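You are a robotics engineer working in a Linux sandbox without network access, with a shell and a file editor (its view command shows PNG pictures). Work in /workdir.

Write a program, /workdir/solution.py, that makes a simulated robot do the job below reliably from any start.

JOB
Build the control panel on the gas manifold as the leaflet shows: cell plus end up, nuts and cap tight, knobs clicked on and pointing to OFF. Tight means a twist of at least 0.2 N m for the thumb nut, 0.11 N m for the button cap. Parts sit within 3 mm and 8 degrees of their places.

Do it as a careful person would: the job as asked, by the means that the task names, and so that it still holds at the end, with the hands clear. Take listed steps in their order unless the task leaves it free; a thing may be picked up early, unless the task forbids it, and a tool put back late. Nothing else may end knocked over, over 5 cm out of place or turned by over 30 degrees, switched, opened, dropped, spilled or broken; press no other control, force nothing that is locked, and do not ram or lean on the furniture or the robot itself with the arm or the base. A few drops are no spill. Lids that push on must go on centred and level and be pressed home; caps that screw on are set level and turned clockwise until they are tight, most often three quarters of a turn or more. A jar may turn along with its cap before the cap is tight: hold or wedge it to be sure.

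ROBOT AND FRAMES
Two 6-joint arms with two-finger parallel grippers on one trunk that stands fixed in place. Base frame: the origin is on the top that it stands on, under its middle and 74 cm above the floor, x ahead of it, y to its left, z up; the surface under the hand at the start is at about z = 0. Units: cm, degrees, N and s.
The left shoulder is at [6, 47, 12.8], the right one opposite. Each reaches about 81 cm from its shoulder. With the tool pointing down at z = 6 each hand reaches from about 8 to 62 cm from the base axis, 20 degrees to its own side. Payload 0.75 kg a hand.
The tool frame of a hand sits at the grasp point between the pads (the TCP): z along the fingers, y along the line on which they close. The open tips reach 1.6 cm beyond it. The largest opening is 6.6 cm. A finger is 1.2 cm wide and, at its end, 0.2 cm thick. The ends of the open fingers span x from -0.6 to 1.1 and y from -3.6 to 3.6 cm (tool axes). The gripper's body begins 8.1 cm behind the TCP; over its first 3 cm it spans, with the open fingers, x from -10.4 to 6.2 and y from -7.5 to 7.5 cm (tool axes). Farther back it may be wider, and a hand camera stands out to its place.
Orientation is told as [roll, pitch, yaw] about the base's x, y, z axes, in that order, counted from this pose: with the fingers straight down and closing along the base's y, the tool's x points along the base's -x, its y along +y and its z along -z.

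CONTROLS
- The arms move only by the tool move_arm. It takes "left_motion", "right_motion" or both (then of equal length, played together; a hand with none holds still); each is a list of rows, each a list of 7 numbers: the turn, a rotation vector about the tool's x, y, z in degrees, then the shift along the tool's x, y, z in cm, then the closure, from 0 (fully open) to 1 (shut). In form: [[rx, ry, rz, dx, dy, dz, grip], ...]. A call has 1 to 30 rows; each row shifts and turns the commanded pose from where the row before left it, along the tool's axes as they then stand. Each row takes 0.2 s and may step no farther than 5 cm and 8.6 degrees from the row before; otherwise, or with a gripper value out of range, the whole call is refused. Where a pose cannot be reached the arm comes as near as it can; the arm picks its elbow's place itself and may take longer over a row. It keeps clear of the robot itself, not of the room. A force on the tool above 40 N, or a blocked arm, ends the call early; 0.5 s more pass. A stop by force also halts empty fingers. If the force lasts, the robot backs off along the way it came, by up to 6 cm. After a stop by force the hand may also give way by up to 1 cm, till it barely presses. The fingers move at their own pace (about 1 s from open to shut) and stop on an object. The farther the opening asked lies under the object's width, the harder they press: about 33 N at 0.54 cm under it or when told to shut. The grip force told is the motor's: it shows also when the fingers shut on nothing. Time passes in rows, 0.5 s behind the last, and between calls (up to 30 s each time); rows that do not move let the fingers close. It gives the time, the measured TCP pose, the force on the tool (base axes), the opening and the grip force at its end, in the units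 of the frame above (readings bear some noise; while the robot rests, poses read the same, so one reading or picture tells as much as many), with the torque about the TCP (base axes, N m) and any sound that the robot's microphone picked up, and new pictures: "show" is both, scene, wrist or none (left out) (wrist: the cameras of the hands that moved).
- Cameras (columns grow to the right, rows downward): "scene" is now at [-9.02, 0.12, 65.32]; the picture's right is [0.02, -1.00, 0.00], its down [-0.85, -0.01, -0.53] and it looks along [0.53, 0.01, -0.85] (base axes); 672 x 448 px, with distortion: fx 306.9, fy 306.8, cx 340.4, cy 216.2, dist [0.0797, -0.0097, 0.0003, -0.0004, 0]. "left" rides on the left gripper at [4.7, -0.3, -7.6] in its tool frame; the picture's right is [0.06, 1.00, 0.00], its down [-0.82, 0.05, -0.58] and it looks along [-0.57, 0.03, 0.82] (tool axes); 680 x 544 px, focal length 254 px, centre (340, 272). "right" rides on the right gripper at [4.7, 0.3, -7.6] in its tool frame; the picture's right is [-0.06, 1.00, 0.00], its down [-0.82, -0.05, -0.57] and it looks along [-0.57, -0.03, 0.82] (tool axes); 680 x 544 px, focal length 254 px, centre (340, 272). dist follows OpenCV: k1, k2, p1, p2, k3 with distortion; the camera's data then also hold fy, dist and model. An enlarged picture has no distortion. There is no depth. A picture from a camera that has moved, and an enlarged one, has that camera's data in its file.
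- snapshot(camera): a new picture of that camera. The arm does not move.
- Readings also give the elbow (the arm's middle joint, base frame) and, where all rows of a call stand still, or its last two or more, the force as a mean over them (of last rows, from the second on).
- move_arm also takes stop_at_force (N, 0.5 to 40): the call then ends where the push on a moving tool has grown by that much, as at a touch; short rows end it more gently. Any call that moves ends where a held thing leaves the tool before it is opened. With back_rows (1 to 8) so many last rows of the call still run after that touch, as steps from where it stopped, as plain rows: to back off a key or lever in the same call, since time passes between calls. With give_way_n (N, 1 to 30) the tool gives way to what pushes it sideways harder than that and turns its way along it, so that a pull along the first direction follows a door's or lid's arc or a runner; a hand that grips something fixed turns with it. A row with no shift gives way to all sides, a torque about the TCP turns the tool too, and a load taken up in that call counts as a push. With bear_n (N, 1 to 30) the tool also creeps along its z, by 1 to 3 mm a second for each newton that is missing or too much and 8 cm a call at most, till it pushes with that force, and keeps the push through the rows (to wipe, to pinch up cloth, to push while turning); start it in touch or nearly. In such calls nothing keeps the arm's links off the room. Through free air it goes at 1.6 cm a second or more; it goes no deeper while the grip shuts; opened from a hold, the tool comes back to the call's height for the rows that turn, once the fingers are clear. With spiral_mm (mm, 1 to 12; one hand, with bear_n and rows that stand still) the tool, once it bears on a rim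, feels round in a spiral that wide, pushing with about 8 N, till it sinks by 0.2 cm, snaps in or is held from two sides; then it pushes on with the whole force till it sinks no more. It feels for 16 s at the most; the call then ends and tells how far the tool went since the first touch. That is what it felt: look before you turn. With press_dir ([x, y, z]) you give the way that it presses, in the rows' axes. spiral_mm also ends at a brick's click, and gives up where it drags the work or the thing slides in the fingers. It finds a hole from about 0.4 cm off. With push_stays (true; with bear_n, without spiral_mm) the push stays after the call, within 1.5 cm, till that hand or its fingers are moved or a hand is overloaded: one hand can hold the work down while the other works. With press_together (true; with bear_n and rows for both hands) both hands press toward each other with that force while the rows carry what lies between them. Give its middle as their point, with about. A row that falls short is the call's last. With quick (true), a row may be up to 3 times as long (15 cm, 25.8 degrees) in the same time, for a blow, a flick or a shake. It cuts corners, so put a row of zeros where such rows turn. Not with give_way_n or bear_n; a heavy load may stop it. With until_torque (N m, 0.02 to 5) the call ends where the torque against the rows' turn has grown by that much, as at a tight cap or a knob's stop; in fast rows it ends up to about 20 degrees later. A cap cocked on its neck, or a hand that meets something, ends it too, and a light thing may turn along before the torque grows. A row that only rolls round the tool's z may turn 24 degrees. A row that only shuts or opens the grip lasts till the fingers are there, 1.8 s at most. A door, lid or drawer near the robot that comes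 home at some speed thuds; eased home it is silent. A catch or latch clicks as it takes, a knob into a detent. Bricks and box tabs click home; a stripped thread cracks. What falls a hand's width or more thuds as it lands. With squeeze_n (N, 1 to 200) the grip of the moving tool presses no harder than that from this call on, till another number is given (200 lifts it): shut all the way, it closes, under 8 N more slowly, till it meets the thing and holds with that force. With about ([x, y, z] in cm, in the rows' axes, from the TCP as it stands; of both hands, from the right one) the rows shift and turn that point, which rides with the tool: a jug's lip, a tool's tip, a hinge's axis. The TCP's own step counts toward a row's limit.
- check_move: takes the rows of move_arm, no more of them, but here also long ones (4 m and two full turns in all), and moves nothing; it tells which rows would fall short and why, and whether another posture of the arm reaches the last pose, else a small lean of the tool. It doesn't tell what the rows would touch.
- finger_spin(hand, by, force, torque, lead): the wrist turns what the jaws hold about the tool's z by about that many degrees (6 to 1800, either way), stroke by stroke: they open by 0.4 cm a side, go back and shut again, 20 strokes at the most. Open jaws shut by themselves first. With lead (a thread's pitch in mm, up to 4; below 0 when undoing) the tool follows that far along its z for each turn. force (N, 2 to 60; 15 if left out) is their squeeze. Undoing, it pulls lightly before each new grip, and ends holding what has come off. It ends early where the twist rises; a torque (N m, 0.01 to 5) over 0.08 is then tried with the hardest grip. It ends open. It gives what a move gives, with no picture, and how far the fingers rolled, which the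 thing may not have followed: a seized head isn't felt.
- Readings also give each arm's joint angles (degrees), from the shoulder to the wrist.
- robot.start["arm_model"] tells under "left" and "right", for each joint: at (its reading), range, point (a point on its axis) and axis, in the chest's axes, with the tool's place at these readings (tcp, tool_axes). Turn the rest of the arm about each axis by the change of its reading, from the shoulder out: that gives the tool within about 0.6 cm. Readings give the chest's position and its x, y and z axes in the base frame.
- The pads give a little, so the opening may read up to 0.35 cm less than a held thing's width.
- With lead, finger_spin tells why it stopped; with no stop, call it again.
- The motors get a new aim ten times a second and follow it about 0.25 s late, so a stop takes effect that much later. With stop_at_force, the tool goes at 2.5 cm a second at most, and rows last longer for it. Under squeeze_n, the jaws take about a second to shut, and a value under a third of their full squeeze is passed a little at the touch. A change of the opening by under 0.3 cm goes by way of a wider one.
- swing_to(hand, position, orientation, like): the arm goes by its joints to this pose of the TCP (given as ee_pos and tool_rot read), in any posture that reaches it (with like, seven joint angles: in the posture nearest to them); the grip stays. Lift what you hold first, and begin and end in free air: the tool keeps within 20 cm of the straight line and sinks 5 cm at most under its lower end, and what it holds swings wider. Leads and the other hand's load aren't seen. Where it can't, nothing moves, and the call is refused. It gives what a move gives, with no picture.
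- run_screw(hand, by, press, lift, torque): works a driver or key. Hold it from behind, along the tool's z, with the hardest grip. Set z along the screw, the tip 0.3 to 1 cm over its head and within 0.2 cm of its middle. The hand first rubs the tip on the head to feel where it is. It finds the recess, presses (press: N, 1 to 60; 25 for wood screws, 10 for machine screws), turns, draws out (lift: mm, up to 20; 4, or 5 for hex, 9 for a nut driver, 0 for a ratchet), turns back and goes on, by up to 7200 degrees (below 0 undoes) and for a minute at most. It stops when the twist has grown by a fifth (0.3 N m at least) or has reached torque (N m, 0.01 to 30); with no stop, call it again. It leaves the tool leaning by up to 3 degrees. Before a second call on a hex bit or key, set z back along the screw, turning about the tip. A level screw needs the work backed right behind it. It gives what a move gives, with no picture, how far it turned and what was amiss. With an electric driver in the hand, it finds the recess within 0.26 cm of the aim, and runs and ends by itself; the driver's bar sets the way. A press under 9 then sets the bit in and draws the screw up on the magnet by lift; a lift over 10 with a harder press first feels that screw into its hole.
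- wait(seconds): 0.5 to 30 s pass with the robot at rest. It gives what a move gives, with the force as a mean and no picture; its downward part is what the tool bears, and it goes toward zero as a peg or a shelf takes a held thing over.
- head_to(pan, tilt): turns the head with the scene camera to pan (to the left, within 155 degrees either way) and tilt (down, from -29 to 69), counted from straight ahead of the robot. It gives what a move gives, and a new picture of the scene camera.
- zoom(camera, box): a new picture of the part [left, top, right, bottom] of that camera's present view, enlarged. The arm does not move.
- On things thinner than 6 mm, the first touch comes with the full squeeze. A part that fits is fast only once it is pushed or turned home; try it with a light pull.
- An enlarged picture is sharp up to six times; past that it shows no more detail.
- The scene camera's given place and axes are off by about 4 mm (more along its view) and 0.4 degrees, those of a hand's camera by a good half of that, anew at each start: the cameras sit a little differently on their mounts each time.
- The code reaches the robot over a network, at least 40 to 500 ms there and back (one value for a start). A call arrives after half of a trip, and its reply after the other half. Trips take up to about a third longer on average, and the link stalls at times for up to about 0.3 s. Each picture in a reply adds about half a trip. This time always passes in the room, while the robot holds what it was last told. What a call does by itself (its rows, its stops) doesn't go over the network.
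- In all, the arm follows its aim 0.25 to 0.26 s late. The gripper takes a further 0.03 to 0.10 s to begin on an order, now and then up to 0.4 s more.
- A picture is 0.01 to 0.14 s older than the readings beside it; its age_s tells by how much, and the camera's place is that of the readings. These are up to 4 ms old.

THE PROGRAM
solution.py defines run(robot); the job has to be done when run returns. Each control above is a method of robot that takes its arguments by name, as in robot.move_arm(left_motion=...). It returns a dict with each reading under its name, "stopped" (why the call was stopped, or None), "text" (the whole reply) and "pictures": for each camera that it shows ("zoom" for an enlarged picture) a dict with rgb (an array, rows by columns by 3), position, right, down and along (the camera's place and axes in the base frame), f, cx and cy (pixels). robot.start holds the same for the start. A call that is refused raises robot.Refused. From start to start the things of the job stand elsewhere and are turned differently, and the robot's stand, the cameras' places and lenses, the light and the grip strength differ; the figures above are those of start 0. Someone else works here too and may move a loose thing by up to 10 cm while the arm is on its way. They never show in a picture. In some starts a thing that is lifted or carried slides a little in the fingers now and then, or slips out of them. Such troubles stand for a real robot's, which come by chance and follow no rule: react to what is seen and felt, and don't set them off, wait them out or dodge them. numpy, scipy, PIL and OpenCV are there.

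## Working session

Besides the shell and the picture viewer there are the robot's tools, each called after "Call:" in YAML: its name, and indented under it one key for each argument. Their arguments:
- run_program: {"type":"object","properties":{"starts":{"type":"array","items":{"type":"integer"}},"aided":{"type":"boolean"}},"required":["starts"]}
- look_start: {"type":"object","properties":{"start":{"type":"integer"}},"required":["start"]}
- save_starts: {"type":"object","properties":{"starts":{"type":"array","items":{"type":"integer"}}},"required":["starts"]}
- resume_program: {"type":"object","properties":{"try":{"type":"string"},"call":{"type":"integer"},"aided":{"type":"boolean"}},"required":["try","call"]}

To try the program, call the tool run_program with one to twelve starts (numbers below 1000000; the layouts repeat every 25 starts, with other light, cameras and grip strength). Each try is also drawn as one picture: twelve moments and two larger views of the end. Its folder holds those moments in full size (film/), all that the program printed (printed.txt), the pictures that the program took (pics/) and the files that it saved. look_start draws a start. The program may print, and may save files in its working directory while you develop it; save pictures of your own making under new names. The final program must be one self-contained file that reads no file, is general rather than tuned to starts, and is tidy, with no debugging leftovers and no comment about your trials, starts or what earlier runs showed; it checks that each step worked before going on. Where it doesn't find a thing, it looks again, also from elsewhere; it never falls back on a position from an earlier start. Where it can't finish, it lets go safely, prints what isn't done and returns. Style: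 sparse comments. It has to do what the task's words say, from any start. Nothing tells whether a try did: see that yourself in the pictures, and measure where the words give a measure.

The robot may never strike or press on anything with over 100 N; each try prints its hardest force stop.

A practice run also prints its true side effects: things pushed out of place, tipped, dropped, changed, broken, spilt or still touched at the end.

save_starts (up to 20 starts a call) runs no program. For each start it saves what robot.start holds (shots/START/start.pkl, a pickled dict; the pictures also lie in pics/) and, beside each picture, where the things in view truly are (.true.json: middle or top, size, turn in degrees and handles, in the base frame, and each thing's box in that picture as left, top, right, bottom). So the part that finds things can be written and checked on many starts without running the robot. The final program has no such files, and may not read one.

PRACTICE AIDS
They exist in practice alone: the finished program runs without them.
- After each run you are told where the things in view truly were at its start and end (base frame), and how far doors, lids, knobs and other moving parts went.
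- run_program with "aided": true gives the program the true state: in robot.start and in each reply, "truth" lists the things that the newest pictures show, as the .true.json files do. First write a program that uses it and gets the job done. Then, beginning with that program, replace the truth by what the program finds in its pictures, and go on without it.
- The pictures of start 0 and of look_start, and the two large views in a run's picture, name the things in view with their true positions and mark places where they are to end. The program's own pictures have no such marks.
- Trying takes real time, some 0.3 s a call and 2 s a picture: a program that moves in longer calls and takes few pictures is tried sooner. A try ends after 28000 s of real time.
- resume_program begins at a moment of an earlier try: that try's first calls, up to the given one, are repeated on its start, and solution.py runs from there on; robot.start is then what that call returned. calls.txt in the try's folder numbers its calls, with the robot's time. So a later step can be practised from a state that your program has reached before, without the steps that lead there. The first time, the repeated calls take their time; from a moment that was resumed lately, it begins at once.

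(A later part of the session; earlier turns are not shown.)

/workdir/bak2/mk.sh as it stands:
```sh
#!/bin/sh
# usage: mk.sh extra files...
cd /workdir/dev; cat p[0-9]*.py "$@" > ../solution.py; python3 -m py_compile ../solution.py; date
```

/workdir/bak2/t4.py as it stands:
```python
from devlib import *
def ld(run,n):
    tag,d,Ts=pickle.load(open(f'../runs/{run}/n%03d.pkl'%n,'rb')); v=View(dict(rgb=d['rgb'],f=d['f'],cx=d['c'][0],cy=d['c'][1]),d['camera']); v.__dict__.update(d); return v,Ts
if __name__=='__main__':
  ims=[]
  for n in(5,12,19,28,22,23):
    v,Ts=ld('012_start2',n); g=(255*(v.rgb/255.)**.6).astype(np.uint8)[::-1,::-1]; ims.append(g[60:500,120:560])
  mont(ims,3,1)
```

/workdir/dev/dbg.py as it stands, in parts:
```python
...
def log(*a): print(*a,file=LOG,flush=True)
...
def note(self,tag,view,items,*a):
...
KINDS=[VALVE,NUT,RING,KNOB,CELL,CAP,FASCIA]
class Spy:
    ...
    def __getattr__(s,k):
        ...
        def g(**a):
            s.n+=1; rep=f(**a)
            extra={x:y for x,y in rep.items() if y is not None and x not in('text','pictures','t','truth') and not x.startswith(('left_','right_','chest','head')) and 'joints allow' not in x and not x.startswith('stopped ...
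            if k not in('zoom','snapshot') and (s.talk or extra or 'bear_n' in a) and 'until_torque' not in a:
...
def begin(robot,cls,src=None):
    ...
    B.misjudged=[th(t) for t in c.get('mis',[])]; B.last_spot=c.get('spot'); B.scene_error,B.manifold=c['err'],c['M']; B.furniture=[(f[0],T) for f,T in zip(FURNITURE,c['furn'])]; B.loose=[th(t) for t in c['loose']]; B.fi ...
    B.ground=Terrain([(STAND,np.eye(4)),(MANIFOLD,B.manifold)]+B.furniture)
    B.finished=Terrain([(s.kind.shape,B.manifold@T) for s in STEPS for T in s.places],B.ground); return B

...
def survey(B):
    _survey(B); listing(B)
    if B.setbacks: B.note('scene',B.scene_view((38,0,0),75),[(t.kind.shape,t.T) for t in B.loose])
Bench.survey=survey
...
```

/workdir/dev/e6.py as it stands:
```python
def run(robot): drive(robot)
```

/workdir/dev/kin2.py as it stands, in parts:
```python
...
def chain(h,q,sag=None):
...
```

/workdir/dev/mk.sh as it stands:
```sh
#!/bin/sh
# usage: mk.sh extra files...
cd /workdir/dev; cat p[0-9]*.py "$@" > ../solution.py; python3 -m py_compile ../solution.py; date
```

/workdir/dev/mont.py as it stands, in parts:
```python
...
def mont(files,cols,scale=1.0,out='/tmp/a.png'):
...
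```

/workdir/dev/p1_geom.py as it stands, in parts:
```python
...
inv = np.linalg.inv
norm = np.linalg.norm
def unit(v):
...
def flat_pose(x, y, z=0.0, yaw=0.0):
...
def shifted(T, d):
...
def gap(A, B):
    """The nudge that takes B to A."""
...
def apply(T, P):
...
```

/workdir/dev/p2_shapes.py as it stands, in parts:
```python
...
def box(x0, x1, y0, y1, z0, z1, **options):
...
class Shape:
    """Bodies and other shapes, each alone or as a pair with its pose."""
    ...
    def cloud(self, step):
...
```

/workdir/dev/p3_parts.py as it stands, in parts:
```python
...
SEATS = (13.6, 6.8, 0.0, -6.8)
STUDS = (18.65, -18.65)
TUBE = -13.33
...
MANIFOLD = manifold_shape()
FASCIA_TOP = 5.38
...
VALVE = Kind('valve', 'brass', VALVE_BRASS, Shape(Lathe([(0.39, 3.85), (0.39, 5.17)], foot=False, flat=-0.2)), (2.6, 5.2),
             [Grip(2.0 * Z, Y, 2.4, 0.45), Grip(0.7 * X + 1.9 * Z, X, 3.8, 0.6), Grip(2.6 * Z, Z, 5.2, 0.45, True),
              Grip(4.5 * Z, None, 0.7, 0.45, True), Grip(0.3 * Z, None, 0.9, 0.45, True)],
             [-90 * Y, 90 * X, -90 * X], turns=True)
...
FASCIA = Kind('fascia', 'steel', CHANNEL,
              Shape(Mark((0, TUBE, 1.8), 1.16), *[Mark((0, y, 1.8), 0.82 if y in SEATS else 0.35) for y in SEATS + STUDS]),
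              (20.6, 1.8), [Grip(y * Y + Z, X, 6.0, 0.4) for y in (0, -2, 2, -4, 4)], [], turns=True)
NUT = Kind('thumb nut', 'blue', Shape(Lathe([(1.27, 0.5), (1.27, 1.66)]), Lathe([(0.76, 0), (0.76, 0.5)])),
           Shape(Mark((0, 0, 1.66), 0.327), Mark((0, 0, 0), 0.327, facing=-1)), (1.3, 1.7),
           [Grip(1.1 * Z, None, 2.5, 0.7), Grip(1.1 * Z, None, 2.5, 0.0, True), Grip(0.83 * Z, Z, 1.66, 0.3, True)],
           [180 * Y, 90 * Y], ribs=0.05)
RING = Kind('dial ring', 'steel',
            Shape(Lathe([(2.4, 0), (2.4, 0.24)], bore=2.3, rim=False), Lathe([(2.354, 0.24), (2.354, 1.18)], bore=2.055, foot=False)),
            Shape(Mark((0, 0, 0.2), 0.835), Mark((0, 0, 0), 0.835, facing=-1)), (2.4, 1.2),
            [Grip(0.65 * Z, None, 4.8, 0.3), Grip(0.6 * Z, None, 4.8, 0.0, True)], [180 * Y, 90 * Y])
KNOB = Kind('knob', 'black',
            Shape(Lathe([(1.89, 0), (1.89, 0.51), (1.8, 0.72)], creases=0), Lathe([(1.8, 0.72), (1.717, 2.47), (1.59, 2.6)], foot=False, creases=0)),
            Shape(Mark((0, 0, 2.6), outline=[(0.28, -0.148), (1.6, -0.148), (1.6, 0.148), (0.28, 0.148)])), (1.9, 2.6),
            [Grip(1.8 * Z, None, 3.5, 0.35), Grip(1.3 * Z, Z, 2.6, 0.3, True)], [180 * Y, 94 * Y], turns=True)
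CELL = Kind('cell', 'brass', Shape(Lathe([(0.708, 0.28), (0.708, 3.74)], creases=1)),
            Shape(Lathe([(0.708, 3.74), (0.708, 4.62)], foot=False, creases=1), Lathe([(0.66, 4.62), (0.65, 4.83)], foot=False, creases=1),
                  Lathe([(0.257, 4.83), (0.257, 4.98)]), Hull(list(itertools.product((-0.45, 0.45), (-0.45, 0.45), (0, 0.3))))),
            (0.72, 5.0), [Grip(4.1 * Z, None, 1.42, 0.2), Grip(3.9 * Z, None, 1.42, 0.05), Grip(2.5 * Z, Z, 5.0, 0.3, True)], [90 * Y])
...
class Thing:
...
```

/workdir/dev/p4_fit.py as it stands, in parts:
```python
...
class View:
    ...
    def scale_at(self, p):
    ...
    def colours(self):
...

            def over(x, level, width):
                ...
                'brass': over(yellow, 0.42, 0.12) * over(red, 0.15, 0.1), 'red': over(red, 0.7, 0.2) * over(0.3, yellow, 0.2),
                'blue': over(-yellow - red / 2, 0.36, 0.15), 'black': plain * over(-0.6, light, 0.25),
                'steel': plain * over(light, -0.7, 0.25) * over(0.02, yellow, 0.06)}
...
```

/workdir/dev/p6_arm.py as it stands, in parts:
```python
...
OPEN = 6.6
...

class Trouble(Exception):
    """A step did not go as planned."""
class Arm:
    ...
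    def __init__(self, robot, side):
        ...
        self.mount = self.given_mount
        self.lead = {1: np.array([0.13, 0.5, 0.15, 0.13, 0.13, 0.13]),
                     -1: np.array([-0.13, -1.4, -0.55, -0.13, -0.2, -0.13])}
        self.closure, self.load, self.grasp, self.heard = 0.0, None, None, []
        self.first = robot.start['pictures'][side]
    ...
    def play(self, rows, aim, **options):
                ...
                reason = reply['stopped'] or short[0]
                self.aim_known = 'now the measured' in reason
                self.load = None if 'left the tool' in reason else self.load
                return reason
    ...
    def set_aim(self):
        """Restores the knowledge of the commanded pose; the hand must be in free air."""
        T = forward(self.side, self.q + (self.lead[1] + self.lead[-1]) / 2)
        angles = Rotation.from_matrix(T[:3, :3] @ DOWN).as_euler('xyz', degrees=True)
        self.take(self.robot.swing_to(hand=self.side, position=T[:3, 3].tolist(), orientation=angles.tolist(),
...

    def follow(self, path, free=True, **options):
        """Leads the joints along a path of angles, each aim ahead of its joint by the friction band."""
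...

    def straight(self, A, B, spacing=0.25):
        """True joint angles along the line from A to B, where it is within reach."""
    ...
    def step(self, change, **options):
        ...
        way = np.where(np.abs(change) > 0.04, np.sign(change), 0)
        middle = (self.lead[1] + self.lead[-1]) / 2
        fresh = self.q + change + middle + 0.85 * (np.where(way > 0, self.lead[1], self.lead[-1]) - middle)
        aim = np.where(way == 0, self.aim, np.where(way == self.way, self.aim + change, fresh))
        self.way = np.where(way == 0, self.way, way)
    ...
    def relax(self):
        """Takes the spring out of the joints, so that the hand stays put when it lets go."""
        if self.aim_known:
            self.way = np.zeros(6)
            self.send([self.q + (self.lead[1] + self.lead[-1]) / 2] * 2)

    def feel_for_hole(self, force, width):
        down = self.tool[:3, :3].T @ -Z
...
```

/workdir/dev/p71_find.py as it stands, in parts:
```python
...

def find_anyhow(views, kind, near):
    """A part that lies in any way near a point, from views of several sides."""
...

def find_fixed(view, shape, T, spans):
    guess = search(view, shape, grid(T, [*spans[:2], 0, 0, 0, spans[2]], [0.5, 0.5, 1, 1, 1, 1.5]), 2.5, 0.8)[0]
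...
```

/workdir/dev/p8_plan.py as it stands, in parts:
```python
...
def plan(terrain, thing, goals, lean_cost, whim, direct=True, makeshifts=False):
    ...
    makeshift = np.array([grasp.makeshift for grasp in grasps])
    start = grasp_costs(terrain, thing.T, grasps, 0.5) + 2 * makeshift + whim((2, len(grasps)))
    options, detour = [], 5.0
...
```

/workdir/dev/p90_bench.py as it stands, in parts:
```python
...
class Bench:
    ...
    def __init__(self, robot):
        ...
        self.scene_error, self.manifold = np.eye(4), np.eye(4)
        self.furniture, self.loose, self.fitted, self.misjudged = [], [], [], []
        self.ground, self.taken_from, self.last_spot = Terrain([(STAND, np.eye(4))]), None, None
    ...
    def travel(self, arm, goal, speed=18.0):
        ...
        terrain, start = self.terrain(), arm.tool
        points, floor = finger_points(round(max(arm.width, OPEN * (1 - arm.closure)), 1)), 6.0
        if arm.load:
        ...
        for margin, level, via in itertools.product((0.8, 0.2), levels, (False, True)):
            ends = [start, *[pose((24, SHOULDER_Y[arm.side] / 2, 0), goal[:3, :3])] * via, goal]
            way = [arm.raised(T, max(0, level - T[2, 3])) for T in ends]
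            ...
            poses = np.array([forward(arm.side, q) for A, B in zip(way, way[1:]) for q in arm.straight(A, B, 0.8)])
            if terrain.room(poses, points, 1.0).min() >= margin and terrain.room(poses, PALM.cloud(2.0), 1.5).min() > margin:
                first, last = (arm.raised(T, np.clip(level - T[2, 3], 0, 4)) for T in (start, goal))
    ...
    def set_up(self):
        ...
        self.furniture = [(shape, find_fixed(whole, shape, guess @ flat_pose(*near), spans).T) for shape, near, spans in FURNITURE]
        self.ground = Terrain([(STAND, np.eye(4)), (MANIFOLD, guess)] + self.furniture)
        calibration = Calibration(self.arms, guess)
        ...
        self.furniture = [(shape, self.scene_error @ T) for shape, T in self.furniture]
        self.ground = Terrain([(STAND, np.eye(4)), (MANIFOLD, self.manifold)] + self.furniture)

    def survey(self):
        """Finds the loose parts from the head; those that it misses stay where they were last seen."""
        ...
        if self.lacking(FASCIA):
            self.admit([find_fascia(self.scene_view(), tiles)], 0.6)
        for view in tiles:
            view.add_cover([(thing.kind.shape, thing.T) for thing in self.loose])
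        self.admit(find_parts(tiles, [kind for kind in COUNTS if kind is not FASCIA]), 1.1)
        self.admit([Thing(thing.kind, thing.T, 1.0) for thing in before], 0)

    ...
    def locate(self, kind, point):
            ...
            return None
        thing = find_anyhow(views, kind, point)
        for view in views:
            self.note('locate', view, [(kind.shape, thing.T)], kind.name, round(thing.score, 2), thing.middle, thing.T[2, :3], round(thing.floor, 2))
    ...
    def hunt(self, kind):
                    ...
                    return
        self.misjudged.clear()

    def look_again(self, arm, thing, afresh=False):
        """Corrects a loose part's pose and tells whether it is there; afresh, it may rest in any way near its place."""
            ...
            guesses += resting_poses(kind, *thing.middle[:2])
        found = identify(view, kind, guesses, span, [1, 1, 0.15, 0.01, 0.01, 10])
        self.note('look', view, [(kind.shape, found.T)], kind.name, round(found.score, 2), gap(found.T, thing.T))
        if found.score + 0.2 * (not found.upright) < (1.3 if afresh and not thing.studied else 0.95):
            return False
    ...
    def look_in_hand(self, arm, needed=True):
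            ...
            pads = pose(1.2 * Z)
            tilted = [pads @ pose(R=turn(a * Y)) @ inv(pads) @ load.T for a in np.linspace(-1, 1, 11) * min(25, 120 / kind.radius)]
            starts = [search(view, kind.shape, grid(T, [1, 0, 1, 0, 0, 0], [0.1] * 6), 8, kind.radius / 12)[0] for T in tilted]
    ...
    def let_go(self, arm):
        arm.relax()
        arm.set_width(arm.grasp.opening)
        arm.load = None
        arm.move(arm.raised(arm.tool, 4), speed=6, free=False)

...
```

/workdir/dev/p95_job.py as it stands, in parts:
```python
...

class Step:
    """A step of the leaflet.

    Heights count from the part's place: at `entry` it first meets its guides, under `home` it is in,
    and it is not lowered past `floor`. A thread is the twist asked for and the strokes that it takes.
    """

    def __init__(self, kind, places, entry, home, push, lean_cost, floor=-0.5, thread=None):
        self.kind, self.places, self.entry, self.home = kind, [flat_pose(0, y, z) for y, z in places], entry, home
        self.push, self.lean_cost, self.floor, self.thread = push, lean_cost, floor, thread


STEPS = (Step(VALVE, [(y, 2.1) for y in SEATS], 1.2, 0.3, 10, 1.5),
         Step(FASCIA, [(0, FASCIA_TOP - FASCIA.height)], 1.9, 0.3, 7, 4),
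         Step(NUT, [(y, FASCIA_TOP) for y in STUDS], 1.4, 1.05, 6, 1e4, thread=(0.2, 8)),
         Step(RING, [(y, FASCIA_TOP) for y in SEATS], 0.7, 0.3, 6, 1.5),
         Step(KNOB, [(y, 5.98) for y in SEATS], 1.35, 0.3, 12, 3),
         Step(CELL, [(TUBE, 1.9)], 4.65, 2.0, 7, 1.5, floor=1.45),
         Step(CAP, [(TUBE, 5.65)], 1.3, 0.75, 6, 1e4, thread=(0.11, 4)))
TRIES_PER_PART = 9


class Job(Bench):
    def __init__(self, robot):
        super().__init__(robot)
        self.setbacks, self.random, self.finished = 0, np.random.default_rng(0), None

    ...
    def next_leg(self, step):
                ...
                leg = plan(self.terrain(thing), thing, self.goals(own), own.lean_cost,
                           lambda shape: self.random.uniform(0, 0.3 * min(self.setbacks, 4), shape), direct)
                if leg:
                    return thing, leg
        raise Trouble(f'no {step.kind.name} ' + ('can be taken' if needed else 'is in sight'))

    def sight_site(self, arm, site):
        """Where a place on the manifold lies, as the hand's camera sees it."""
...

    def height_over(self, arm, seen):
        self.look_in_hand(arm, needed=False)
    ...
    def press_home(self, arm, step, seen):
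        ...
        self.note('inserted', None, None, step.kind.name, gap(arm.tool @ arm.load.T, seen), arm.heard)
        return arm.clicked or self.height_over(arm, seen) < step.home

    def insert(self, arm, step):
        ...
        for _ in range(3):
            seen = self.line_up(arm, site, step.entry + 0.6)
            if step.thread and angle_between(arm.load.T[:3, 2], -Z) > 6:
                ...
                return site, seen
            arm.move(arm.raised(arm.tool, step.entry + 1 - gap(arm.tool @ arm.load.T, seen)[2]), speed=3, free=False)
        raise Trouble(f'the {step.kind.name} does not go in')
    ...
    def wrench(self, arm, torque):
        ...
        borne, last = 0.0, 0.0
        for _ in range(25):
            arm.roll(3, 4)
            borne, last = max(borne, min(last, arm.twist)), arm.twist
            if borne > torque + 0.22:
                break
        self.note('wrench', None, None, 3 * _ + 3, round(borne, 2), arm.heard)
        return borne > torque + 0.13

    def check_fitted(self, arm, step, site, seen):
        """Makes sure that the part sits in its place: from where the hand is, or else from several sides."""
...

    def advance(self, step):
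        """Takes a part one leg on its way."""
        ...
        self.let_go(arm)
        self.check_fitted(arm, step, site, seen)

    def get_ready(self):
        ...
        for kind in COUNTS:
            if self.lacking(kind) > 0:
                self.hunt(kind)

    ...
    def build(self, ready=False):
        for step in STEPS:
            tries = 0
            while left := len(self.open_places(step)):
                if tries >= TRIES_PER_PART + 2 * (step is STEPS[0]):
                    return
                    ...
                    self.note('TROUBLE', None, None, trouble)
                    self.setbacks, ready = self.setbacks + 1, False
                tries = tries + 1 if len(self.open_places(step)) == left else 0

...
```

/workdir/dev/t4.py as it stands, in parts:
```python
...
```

```bash
cd /workdir/dev; cat > t17.py <<'E'
from t4 import *
KS={k.name:k for k in (VALVE,NUT,RING,KNOB,CELL,CAP,FASCIA)}
rows=pickle.load(open('/tmp/rows.pkl','rb')); ims=[]
for run,n,k,s in rows:
    if s<1.35:
        v,Ts=ld(run,n); kind=KS[k]; out=[]
        for zs in(0.15,0.3,0.5):
            f=settle(v,kind,Ts[0],[1,1,zs,0.01,0.01,10]); out.append('%.2f %.2f z%.2f'%(f.share,agreement(v,kind,f.T),f.T[2,3]-Ts[0][2,3]))
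        print(run[9:],n,k,s,out); ims.append(f'../runs/{run}/n%03d.jpg'%n)
mont(ims,6,.33)
E
python3 t17.py
```

```text
0 87 thumb nut -0.0 ['0.19 0.00 z0.01', '0.19 0.00 z0.04', '0.19 0.00 z0.18']
6 50 valve 0.06 ['0.25 -0.12 z0.02', '0.26 -0.12 z0.02', '0.22 -0.12 z-0.20']
6 56 valve 1.12 ['0.51 0.81 z-0.09', '0.52 0.80 z-0.10', '0.52 0.80 z-0.10']
7 132 knob 1.08 ['0.48 0.71 z-0.15', '0.51 0.67 z-0.40', '0.53 0.67 z-0.42']
7 137 knob -0.2 ['0.00 0.00 z0.01', '0.00 0.00 z0.02', '0.00 0.00 z0.05']
7 149 knob 1.25 ['0.59 0.86 z-0.00', '0.59 0.86 z0.00', '0.59 0.86 z0.01']
7 195 knob 1.32 ['0.91 0.41 z-0.01', '0.91 0.41 z-0.01', '0.91 0.41 z-0.01']
7 202 knob 1.1 ['0.58 0.72 z-0.00', '0.59 0.71 z0.00', '0.60 0.72 z0.00']
8 88 dial ring 1.17 ['0.45 0.83 z-0.07', '0.91 0.77 z-0.25', '0.89 0.75 z-0.33']
8 93 dial ring 1.06 ['0.30 0.84 z-0.08', '0.72 0.80 z-0.26', '0.89 0.76 z-0.47']
8 94 dial ring -0.01 ['0.01 -0.03 z-0.03', '0.02 -0.05 z0.14', '0.02 -0.06 z0.32']
8 97 dial ring 1.3 ['0.93 0.74 z-0.15', '0.93 0.74 z-0.15', '0.93 0.74 z-0.15']
9 89 thumb nut 1.31 ['0.59 0.88 z0.06', '0.58 0.88 z0.13', '0.57 0.88 z0.15']
9 90 thumb nut 1.27 ['0.56 0.83 z0.01', '0.55 0.83 z0.02', '0.55 0.83 z0.03']
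9 118 thumb nut 1.2 ['0.42 0.58 z0.10', '0.43 0.58 z0.16', '0.44 0.59 z0.18']
9 119 thumb nut 1.24 ['0.46 0.59 z0.08', '0.48 0.59 z0.13', '0.48 0.60 z0.16']
9 166 dial ring 1.29 ['0.80 0.81 z-0.09', '0.94 0.76 z-0.27', '0.94 0.76 z-0.27']
9 171 dial ring 1.2 ['0.44 0.83 z-0.05', '0.88 0.78 z-0.31', '0.93 0.76 z-0.39']
9 172 dial ring 1.17 ['0.50 0.83 z-0.09', '0.97 0.76 z-0.29', '0.97 0.76 z-0.29']
9 180 knob 1.25 ['0.94 0.30 z0.00', '0.94 0.30 z-0.00', '0.94 0.30 z0.00']
10 5 dial ring 0.59 ['0.25 0.55 z-0.06', '0.27 0.56 z-0.23', '0.34 0.68 z-1.18']
11 152 knob 1.34 ['0.91 0.43 z-0.00', '0.91 0.43 z-0.00', '0.91 0.43 z-0.00']
```

View /tmp/a.png

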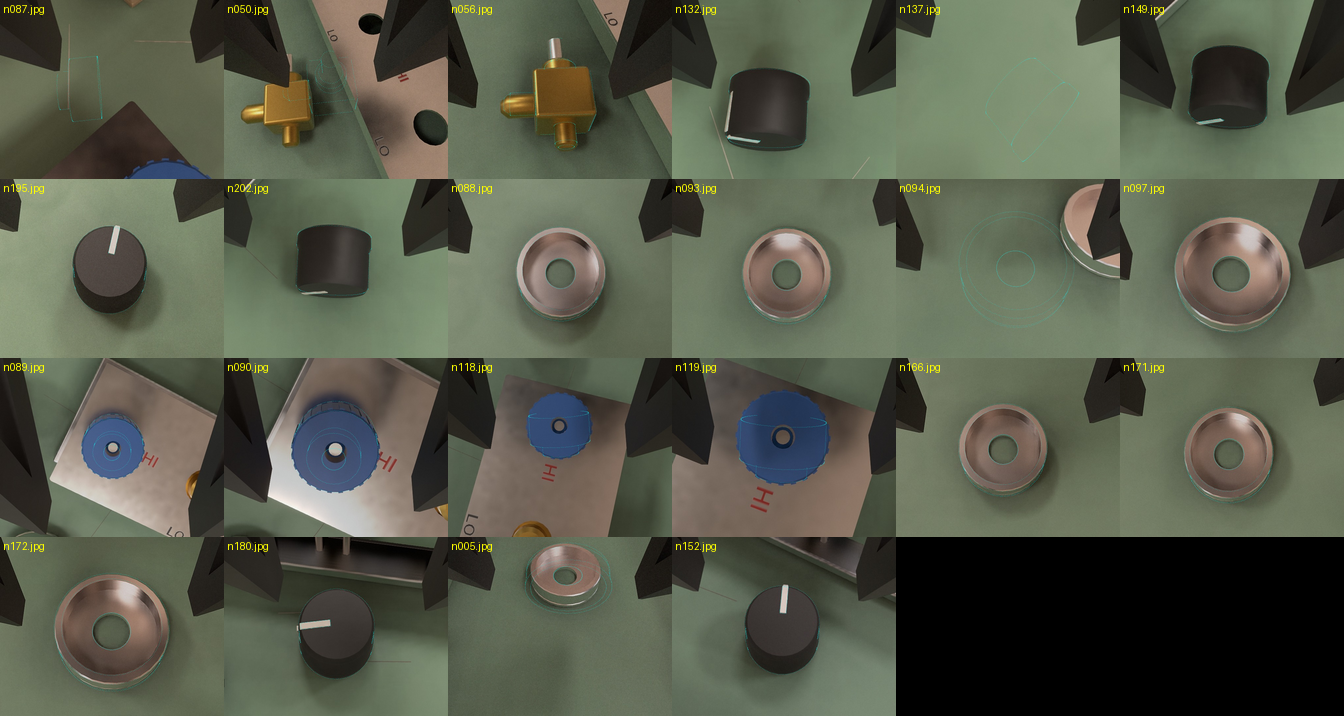

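```bash
cd /workdir/dev; cat > ed.py <<'E'
def sub(path, old, new, count=1):
    s=open(path).read()
    assert s.count(old)>=1, ('missing', path, old[:70])
    assert count!=1 or s.count(old)==1, ('many', path, old[:70])
    open(path,'w').write(s.replace(old,new))
def between(path, a, b, new):
    s=open(path).read(); i=s.index(a); j=s.index(b,i) if b else len(s)
    open(path,'w').write(s[:i]+new+s[j:])
E
python3 - <<'E'
from ed import *
# ---- arm
f='p6_arm.py'
sub(f,'''        self.lead = {1: np.array([0.13, 0.5, 0.15, 0.13, 0.13, 0.13]),
                     -1: np.array([-0.13, -1.4, -0.55, -0.13, -0.2, -0.13])}
''','')
sub(f,'''class Trouble(Exception):''','''def leads(q):
    """How far each joint's aim must lie from its angle to move it back, and forth, against weight and friction."""
    reach = UPPER_ARM * np.sin(np.radians(q[1])) + FOREARM * np.sin(np.radians(q[1] + q[2]))
    return np.array([[-0.14, -0.13 - 0.05 * reach, -0.78, -0.14, -0.24, -0.16],
                     [0.17, 0.68 - 0.02 * reach, -0.02, 0.15, 0.22, 0.17]])


class Trouble(Exception):''')
sub(f,'''                self.aim_known = 'now the measured' in reason
''','')
sub(f,'''self.q + (self.lead[1] + self.lead[-1]) / 2)
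        angles''','''self.q + leads(self.q).mean(0))
        angles''')
between(f,'    def follow(','    def straight(','''    def follow(self, path, **options):
        """Leads the joints along a path of angles, each aim ahead of its joint by the friction band."""
        aims, turned, way = [], self.q.copy(), np.zeros(6)
        for q in path:
            moved = np.abs(q - turned) > 0.08
            way, turned = np.where(moved, np.sign(q - turned), way), np.where(moved, q, turned)
            aims.append(q + np.where(way == 0, self.aim - self.q, np.where(way < 0, *leads(q))))
        self.way = np.where(way == 0, self.way, way)
        return self.send(aims + aims[-1:], **options)

''')
sub(f,'''        middle = (self.lead[1] + self.lead[-1]) / 2
        fresh = self.q + change + middle + 0.85 * (np.where(way > 0, self.lead[1], self.lead[-1]) - middle)
''','''        back, forth = leads(self.q)
        fresh = self.q + change + (back + forth) / 2 + 0.85 * way * (forth - back) / 2
''')
between(f,'''        if self.aim_known:
            self.way = np.zeros(6)''','    def feel_for_hole','''        self.way = np.zeros(6)
        self.send([self.q + leads(self.q).mean(0)] * 2)

''')
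sub('p4_fit.py',"plain * over(-0.6, light, 0.25)","plain * over(-0.42, light, 0.25)")
sub('p3_parts.py',"BOARD = ","WALL = Shape(box(37.5, 42, -80, 80, 69.8, 70))\nBOARD = ")
# ---- bench
f='p90_bench.py'
sub(f,"(MANIFOLD, guess)] + self.furniture","(MANIFOLD, guess), (WALL, guess)] + self.furniture")
sub(f,"(MANIFOLD, self.manifold)] + self.furniture)\n\n    def survey","(MANIFOLD, self.manifold), (WALL, self.manifold)] + self.furniture)\n\n    def survey")
sub('dbg.py',"(MANIFOLD,B.manifold)]","(MANIFOLD,B.manifold),(WALL,B.manifold)]")
sub(f,"tiles)], 0.6)","tiles)], 1.1)")
sub(f,"[1, 1, 0.15, 0.01, 0.01, 10]","[1, 1, 0.3, 0.01, 0.01, 10]")
sub(f,"(1.3 if afresh","(1.2 if afresh")
for g in(f,'p95_job.py'): sub(g,", free=False","",9)
E
grep -n "lead" p*.py | grep -v "^p71" | head -20
```

```text
p6_arm.py:27:def leads(q):
p6_arm.py:90:        """Plays rows that lead to a joint aim. Returns why they ended early, or None."""
p6_arm.py:115:        T = forward(self.side, self.q + leads(self.q).mean(0))
p6_arm.py:127:            aims.append(q + np.where(way == 0, self.aim - self.q, np.where(way < 0, *leads(q))))
p6_arm.py:212:        back, forth = leads(self.q)
p6_arm.py:223:        self.send([self.q + leads(self.q).mean(0)] * 2)
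p90_bench.py:183:    def leads(self, kind):
p90_bench.py:206:        for spot in self.leads(kind):
```

```bash
cd /workdir/dev; sed -i 's/\bleads(q)/friction_band(q)/; s/\bleads(self\.q)/friction_band(self.q)/' p6_arm.py; python3 - <<'E'
from ed import *
f='p90_bench.py'
between(f,"        points, floor = finger_points","            ends = [start",'''        points = finger_points(round(max(arm.width, OPEN * (1 - arm.closure)), 1))
        if arm.load:
            points = np.r_[points, apply(arm.load.T, arm.load.kind.shape.cloud(0.6))]
        lowest = min(apply(T, points)[:, 2].min() - T[2, 3] for T in (start, goal))
        levels = max(start[2, 3], goal[2, 3], 6 - lowest) + np.array([0, 1, 2, 3.5, 5, 7, 10, -4, -8, -12, 14, 19])
        for (above, margin), level, via in itertools.product(((2.5, 0.8), (1.5, 0.8), (1, 0.2)), levels, (False, True)):
''')
sub(f,"terrain.room(poses, points, 1.0).min() >= margin and terrain.room(poses, PALM.cloud(2.0), 1.5).min() > margin",
      "terrain.room(poses, points, above).min() >= margin and terrain.room(poses, PALM.cloud(2.0), above).min() > margin")
sub(f,"np.linspace(-1, 1, 11) * min(25, 120 / kind.radius)","np.linspace(-1, 1, 19) * min(72, 120 / kind.radius)")
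sub(f,'''        self.admit(find_parts(tiles, [kind for kind in COUNTS if kind is not FASCIA]), 1.1)
''','''        parts = find_parts(tiles, [kind for kind in COUNTS if kind is not FASCIA])
        self.admit([thing for thing in parts if self.ground.height[self.ground.cells(thing.middle)] < 0.5], 1.1)
''')
sub(f,'''        thing = find_anyhow(views, kind, point)
''','''        places = [self.manifold @ T for step in STEPS if step.kind is kind for T in step.places]
        thing = find_anyhow(views, kind, point, [T for T in places if norm((T[:3, 3] - point)[:2]) < 4.5])
''')
sub(f,'''        self.misjudged.clear()
''','''        self.misjudged.clear()
        self.vain_hunts.append(kind)
''')
sub(f,"self.furniture, self.loose, self.fitted, self.misjudged = [], [], [], []","self.furniture, self.loose, self.fitted, self.misjudged, self.vain_hunts = [], [], [], [], []")
f='p71_find.py'
between(f,'def find_anyhow','def find_fixed','''def find_anyhow(views, kind, near, places):
    """A part that lies in any way near a point, or sits in one of the places, from views of several sides."""
    scale, things = views[0].scale_at(near), []
    leads = [(T, False) for _, T in sorted(rough_poses(views, kind, near), key=lambda lead: -lead[0])[:16]]
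    for T, placed in leads + [(shifted(T, height * Z), True) for T in places for height in (0, 0.5, 1)]:
        fit = refine(views, kind.body if kind is KNOB else kind.shape, T, [0.3] * 3 + [3] * 3 if placed else [1] * 3 + [15] * 3,
                     max(8, 0.45 * scale), 0.15, finest=max(1.5, 0.08 * scale))
        thing = Thing(kind, read_pointer(views[0], fit.T) if kind is KNOB else fit.T, studied=True)
        if fit.share > 0.55 and thing.floor > -0.5:
            colour = 0.4 if placed and kind is CELL else np.mean([agreement(view, kind, fit.T) for view in views])
            thing.score = fit.share + colour + 0.1 * placed
        things.append(thing)
    return max(things, key=lambda thing: thing.score)


''')
f='p8_plan.py'
sub(f,"start = grasp_costs(terrain, thing.T, grasps, 0.5)","start = grasp_costs(terrain, shifted(thing.T, max(0, -thing.floor) * Z), grasps, 0.5)")
# ---- steps move to the parts
s=open('p95_job.py').read(); i=s.index('class Step:'); j=s.index('TRIES_PER_PART = 9')
open('p95_job.py','w').write(s[:i]+s[j:])
open('p3_parts.py','a').write('''class Step:
    """A step of the leaflet.

    Heights count from the part's place: at `hover` it is still clear, at `entry` it meets its guides, under `home` it is in,
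    and it is not lowered past `floor`. A thread is the twist asked for and the strokes that it takes.
    """

    def __init__(self, kind, places, hover, entry, home, push, lean_cost, floor=-0.5, thread=None):
        self.kind, self.places = kind, [flat_pose(0, y, z) for y, z in places]
        self.hover, self.entry, self.home, self.floor = hover, entry, home, floor
        self.push, self.lean_cost, self.thread = push, lean_cost, thread


STEPS = (Step(VALVE, [(y, 2.1) for y in SEATS], 2.0, 1.2, 0.3, 10, 1.5),
         Step(FASCIA, [(0, FASCIA_TOP - FASCIA.height)], 2.7, 1.9, 0.3, 7, 4),
         Step(NUT, [(y, FASCIA_TOP) for y in STUDS], 2.2, 1.4, 0.9, 6, 1e4, thread=(0.2, 8)),
         Step(RING, [(y, FASCIA_TOP) for y in SEATS], 2.6, 0.7, 0.3, 6, 1.5),
         Step(KNOB, [(y, 5.98) for y in SEATS], 2.1, 1.35, 0.3, 12, 3),
         Step(CELL, [(TUBE, 2.2)], 5.1, 4.35, 1.7, 7, 1.5, floor=1.15),
         Step(CAP, [(TUBE, 5.65)], 2.2, 1.3, 0.75, 6, 1e4, thread=(0.11, 4)))


''')
f='p95_job.py'
between(f,'    def sight_site(','    def height_over(','''    def sight_site(self, arm, site, kind, T):
        """A view of a place on the manifold, with a part at T in or over it, and the fit of that place."""
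        guess = self.manifold @ site
        view = self.hand_view(arm, apply(guess, Z), max(12, 3 * kind.radius), panel=False)
        cover, view.cover = view.cover, view.cover + [(kind.shape, T)]
        shape, scale = Shape((self.assembly(), inv(site))), view.scale_at(guess[:3, 3])
        start = search(view, shape, grid(guess, [0.35, 0.35, 0, 0, 0, 0], [0.05] * 6), 3, 0.15)[0]
        fit = refine([view], shape, start, [0.2, 0.2, 0.1, 0.3, 0.3, 0.4], max(3, 0.12 * scale), 0.12, guess)
        self.note('site', view, [(shape, fit.T)], round(fit.share, 2), gap(fit.T, guess))
        view.cover = cover + [(shape, fit.T)]
        return view, fit

    def line_up(self, arm, step, site):
        """Brings the held part close over its place, and gives the place as seen."""
        load = arm.load
        tool = self.manifold @ site @ inv(load.T)
        aside = -8 * self.manifold[:3, 0] if load.kind is FASCIA else -(load.kind.radius + 0.8) * unit(tool[:3, 0] * (1, 1, 0))
        clear = self.assembly().cloud(0.6)[:, 2].max() + 2.2 - site[2, 3]
        self.travel(arm, arm.raised(shifted(tool, aside), clear), speed=14)
        self.look_in_hand(arm)
        _, seen = self.sight_site(arm, site, load.kind, arm.tool @ load.T)
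        if seen.share < 0.4:
            raise Trouble('the manifold does not look as it should')
        goal = arm.raised(seen.T @ inv(load.T), clear)
        arm.move(goal, speed=5)
        arm.trim(goal, load.T[:3, 3], side=0.3, height=1.2, tilt=3, spin=0.6 if load.kind is FASCIA else 3)
        arm.move(shifted(seen.T @ inv(load.T), step.hover * Z), speed=4)
        self.look_in_hand(arm)
        goal = shifted(seen.T @ inv(load.T), step.hover * Z)
        self.note('hover', None, None, arm.miss(goal, load.T[:3, 3]), arm.force)
        arm.trim(goal, load.T[:3, 3], side=0.1, height=0.45, spin=0.2 if load.kind is FASCIA else 1.0)
        return seen.T

''')
sub(f,'''        return arm.clicked or self.height_over(arm, seen) < step.home
''','''        pressed = self.height_over(arm, seen)
        arm.relax()
        self.note('relaxed', None, None, round(pressed, 2), gap(arm.tool @ arm.load.T, seen), arm.force)
        return arm.clicked or max(pressed, gap(arm.tool @ arm.load.T, seen)[2] - 0.5) < step.home
''')
sub(f,"self.line_up(arm, site, step.entry + 0.6)","self.line_up(arm, step, site)")
sub(f,"step.entry + 1 - gap(","step.hover + 0.3 - gap(")
sub(f,'''        arm.relax()
        arm.load = None
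        for stroke''','''        arm.load = None
        for stroke''')
sub(f,'''        for _ in range(25):
            arm.roll(3, 4)
            borne, last = max(borne, min(last, arm.twist)), arm.twist
            if borne > torque + 0.22:
                break
        self.note('wrench', None, None, 3 * _ + 3,''','''        for angle in range(0, 75, 3):
            arm.roll(3, 4)
            borne, last = max(borne, min(last, arm.twist)), arm.twist
            if borne > torque + 0.22 or angle > 20 and borne < 0.12:
                break
        self.note('wrench', None, None, angle + 3,''')
between(f,'    def check_fitted(','    def advance(','''    def seen_in_place(self, arm, kind, site):
        view, seen = self.sight_site(arm, site, kind, self.manifold @ site)
        fits = [settle(view, kind, shifted(seen.T, h * Z), [0.05, 0.05, 0.4, 1, 1, 5], 0.25) for h in (0, 0.4)]
        fit = max(fits, key=lambda f: f.share)
        miss = gap(fit.T, seen.T)
        self.note('fitted', view, [(kind.shape, fit.T)], kind.name, round(fit.share, 2), miss)
        return fit.share > 0.55 and norm(miss[:2]) < 0.25 and miss[2] < 0.35 and norm(miss[3:]) < 7

    def check_fitted(self, arm, step, site):
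        """Makes sure that the part sits in its place: from where the hand is, or else from other sides."""
        self.last_spot = apply(self.manifold @ site, step.kind.middle)
        arms = itertools.chain([arm], self.look_round(self.last_spot, max(17, 1.2 * step.kind.radius), 2))
        if not any(self.seen_in_place(arm, step.kind, site) for arm in arms):
            raise Trouble(f'the {step.kind.name} is not in its place')
        self.fitted.append(Thing(step.kind, site))

''')
sub(f,"self.check_fitted(arm, step, site, seen)","self.check_fitted(arm, step, site)")
sub(f,'''        raise Trouble(f'no {step.kind.name} ' + ('can be taken' if needed else 'is in sight'))
''','''        for thing in needed:
            if not thing.studied:
                self.give_up_on(thing, f'the {step.kind.name} cannot be taken as it seems to lie')
        raise Trouble(f'no {step.kind.name} ' + ('can be taken' if needed else 'is in sight'))
''')
sub(f,"self.random.uniform(0, 0.3 * min(self.setbacks, 4), shape)","self.random.uniform(0, 0.3 * min(self.tries, 6), shape)")
sub(f,"self.setbacks, self.random, self.finished = 0,","self.tries, self.random, self.finished = 0,")
sub(f,"            if self.lacking(kind) > 0:\n","            if self.lacking(kind) > 0 and self.vain_hunts.count(kind) < 3:\n")
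sub(f,"            tries = 0\n            while","            self.tries = 0\n            while")
sub(f,"if tries >= TRIES_PER_PART","if self.tries >= TRIES_PER_PART")
sub(f,"self.setbacks, ready = self.setbacks + 1, False","ready = False")
sub(f,"tries = tries + 1 if","self.tries = self.tries + 1 if")
sub('dbg.py',"if B.setbacks:","if B.tries:")
sub('dbg.py',"and not x.startswith('stopped in')","and not x.startswith('stopped in') and 'stops so far' not in x")
E
./mk.sh dbg.py e6.py; grep -n "stops so far" ../runs/020_start0/log.txt | head -3
```

```text
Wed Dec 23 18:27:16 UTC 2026
```

```bash
cd /workdir/dev; cat > t18.py <<'E'
from t9 import *
from t4 import ld
import re
KS={k.name:k for k in KINDS}; res={k:[] for k in KS}
for st in range(12):
    run='020_start%d'%st; ck=None
    for l in open(f'../runs/{run}/log.txt'):
        if l.startswith('ck '): ck=l.split()[1]
        m=re.match(r'\s*[\d.]+ #(\d+) fitted (.*?) (-?[\d.]+) \[(.*)\]',l)
        if not m: continue
        c=pickle.load(open(f'../runs/{run}/ck_{ck}.pkl','rb')); kind=KS[m[2]]
        v,Ts=ld(run,int(m[1])); B=Job.__new__(Job); B.manifold=c['M']; B.fitted=[Thing(KINDS[t[0]],*t[1:]) for t in c['fitted']]
        step=[s for s in STEPS if s.kind is kind][0]; site=min(step.places,key=lambda T:norm((B.manifold@T)[:3,3]-Ts[0][:3,3]))
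        v.cover=[(fingers(round(v.width,1),.07),v.tool)]; B.hand_view=lambda *a,**k:v; out=[]; B.note=lambda tag,view,items,*a: out.append(a)
        ok=B.seen_in_place(None,kind,site); res[m[2]].append((out[0][0],out[1][1],*out[1][2],float(m[4].split()[2])))
        if not ok: print(st,m[1],m[2],out)
for k,r in res.items():
    if r: r=np.array(r); print(k,len(r),'site',np.percentile(r[:,0],[0,50]),'share',np.percentile(r[:,1],[0,10,50]),'z',np.percentile(r[:,4],[0,10,50,90,100]),'old z',np.percentile(r[:,8],[0,50,100]),'tilt',norm(r[:,5:7],axis=1).max().round(1),'spin',np.abs(r[:,7]).max().round(1))
E
time python3 t18.py
```

```text
0 141 dial ring [(np.float64(0.72), array([-0.03,  0.13, -0.18,  0.3 , -0.  , -0.23])), ('dial ring', np.float64(0.8), array([ 0.02,  0.08,  0.15, -0.02, -0.11, -7.3 ]))]
1 064 thumb nut [(np.float64(0.68), array([-0.01, -0.09, -0.22,  0.08, -0.65, -0.19])), ('thumb nut', np.float64(1.0), array([ 0.01, -0.06,  0.37,  0.09,  0.26,  0.04]))]
2 095 dial ring [(np.float64(0.69), array([-0.  ,  0.02,  0.04,  0.09, -0.31, -0.29])), ('dial ring', np.float64(0.47), array([ 0.09, -0.01,  0.31, -0.55, -0.26, -4.31]))]
7 074 thumb nut [(np.float64(0.94), array([-0.02,  0.04, -0.02,  0.17, -0.44,  0.3 ])), ('thumb nut', np.float64(1.0), array([-0.02, -0.02,  0.4 ,  0.33,  0.21,  0.07]))]
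8 104 dial ring [(np.float64(0.75), array([-0.01, -0.02, -0.21,  0.26,  0.04, -0.05])), ('dial ring', np.float64(0.34), array([-0.  ,  0.09,  0.49, -0.08,  0.38,  0.05]))]
8 151 knob [(np.float64(0.74), array([-0.26,  0.07,  0.09, -0.12, -0.03, -0.38])), ('knob', np.float64(0.72), array([ 0.09, -0.  ,  0.6 ,  0.06,  0.57, -2.67]))]
9 208 knob [(np.float64(0.69), array([ 0.  ,  0.1 , -0.17, -0.06, -0.19, -0.05])), ('knob', np.float64(0.75), array([-0.12,  0.06,  0.43,  0.43,  0.63, -1.23]))]
10 088 dial ring [(np.float64(0.74), array([ 0.09,  0.03, -0.14, -0.07,  0.49,  0.09])), ('dial ring', np.float64(0.49), array([ 0.02,  0.07,  0.23, -0.1 , -0.5 , -4.93]))]
valve 48 site [0.65 0.8 ] share [0.79 0.82 0.9 ] z [-0.22 -0.16 -0.07  0.06  0.09] old z [-0.27 -0.08  0.16] tilt 0.7 spin 3.7
thumb nut 28 site [0.54 0.83] share [0.89 0.93 1.  ] z [0.01 0.04 0.23 0.33 0.4 ] old z [0.11 0.29 0.44] tilt 1.3 spin 0.2
dial ring 44 site [0.54 0.71] share [0.34 0.76 0.86] z [-0.27 -0.1  -0.05  0.15  0.49] old z [-0.26 -0.07  0.11] tilt 1.0 spin 7.3
knob 43 site [0.47 0.73] share [0.72 0.78 0.87] z [-0.24 -0.06  0.02  0.2   0.6 ] old z [-0.11  0.05  0.68] tilt 4.0 spin 3.7
cell 10 site [0.54 0.62] share [0.71 0.75 0.78] z [0.14 0.14 0.21 0.23 0.27] old z [0.23 0.46 0.53] tilt 1.3 spin 0.1
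button cap 2 site [0.75 0.82] share [0.93 0.93 0.95] z [0.04 0.04 0.05 0.05 0.05] old z [-0.14 -0.1  -0.06] tilt 0.7 spin 0.1
fascia 12 site [0.82 0.89] share [0.94 0.94 0.98] z [-0.2  -0.09 -0.01  0.05  0.06] old z [-0.13 -0.04  0.08] tilt 0.8 spin 0.4
real	1m12.754s
user	2m5.530s
sys	0m1.410s
```

```bash
cd /workdir/dev; python3 - <<'E'
from ed import *
f='p95_job.py'
sub(f,"[0.05, 0.05, 0.4, 1, 1, 5], 0.25) for h in (0, 0.4)]","[0.1, 0.1, 0.4, 1, 1, 5 * kind.turns], 0.25) for h in (0, 0.4)]")
sub(f,"miss[2] < 0.35 and norm(miss[3:]) < 7","miss[2] < (0.7 if arm.clicked else 0.42) and norm(miss[3:]) < 7")
E
sed -i 's/B.seen_in_place(None/B.seen_in_place(type("A",(),dict(clicked=kind is KNOB))/' t18.py; python3 t18.py | cut -c1-220; ./mk.sh dbg.py e6.py
```

```text
8 104 dial ring [(np.float64(0.75), array([-0.01, -0.02, -0.21,  0.26,  0.04, -0.05])), ('dial ring', np.float64(0.89), array([ 0.03,  0.26, -0.06, -0.06, -0.38, -0.  ]))]
valve 48 site [0.65 0.8 ] share [0.81 0.85 0.91] z [-0.22 -0.17 -0.09  0.07  0.1 ] old z [-0.27 -0.08  0.16] tilt 0.9 spin 3.5
thumb nut 28 site [0.54 0.83] share [0.99 0.99 1.  ] z [0.06 0.11 0.31 0.39 0.41] old z [0.11 0.29 0.44] tilt 0.6 spin 0.0
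dial ring 44 site [0.54 0.71] share [0.77 0.8  0.87] z [-0.27 -0.11 -0.06  0.03  0.16] old z [-0.26 -0.07  0.11] tilt 0.9 spin 0.0
knob 43 site [0.47 0.73] share [0.68 0.78 0.87] z [-0.23 -0.06  0.03  0.22  0.67] old z [-0.11  0.05  0.68] tilt 2.8 spin 3.9
cell 10 site [0.54 0.62] share [0.73 0.77 0.79] z [0.14 0.15 0.21 0.24 0.26] old z [0.23 0.46 0.53] tilt 1.2 spin 0.0
button cap 2 site [0.75 0.82] share [0.94 0.94 0.95] z [0.06 0.06 0.06 0.06 0.06] old z [-0.14 -0.1  -0.06] tilt 0.5 spin 0.0
fascia 12 site [0.82 0.89] share [0.96 0.96 0.98] z [-0.21 -0.08 -0.01  0.05  0.06] old z [-0.13 -0.04  0.08] tilt 0.4 spin 0.4
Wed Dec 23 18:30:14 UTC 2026
```

```bash
cd /workdir/dev; python3 - <<'E'
from ed import *
f='p95_job.py'
sub(f,"norm(miss[:2]) < 0.25 and miss[2] < (0.7 if arm.clicked else 0.42) and","norm(miss[:2]) < 0.3 and miss[2] < (0.7 if arm.clicked or kind in (NUT, CAP) else 0.4) and")
E
./mk.sh dbg.py e6.py; python3 -m pyflakes ../solution.py 2>/dev/null | head
```

```text
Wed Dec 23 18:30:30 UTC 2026
```

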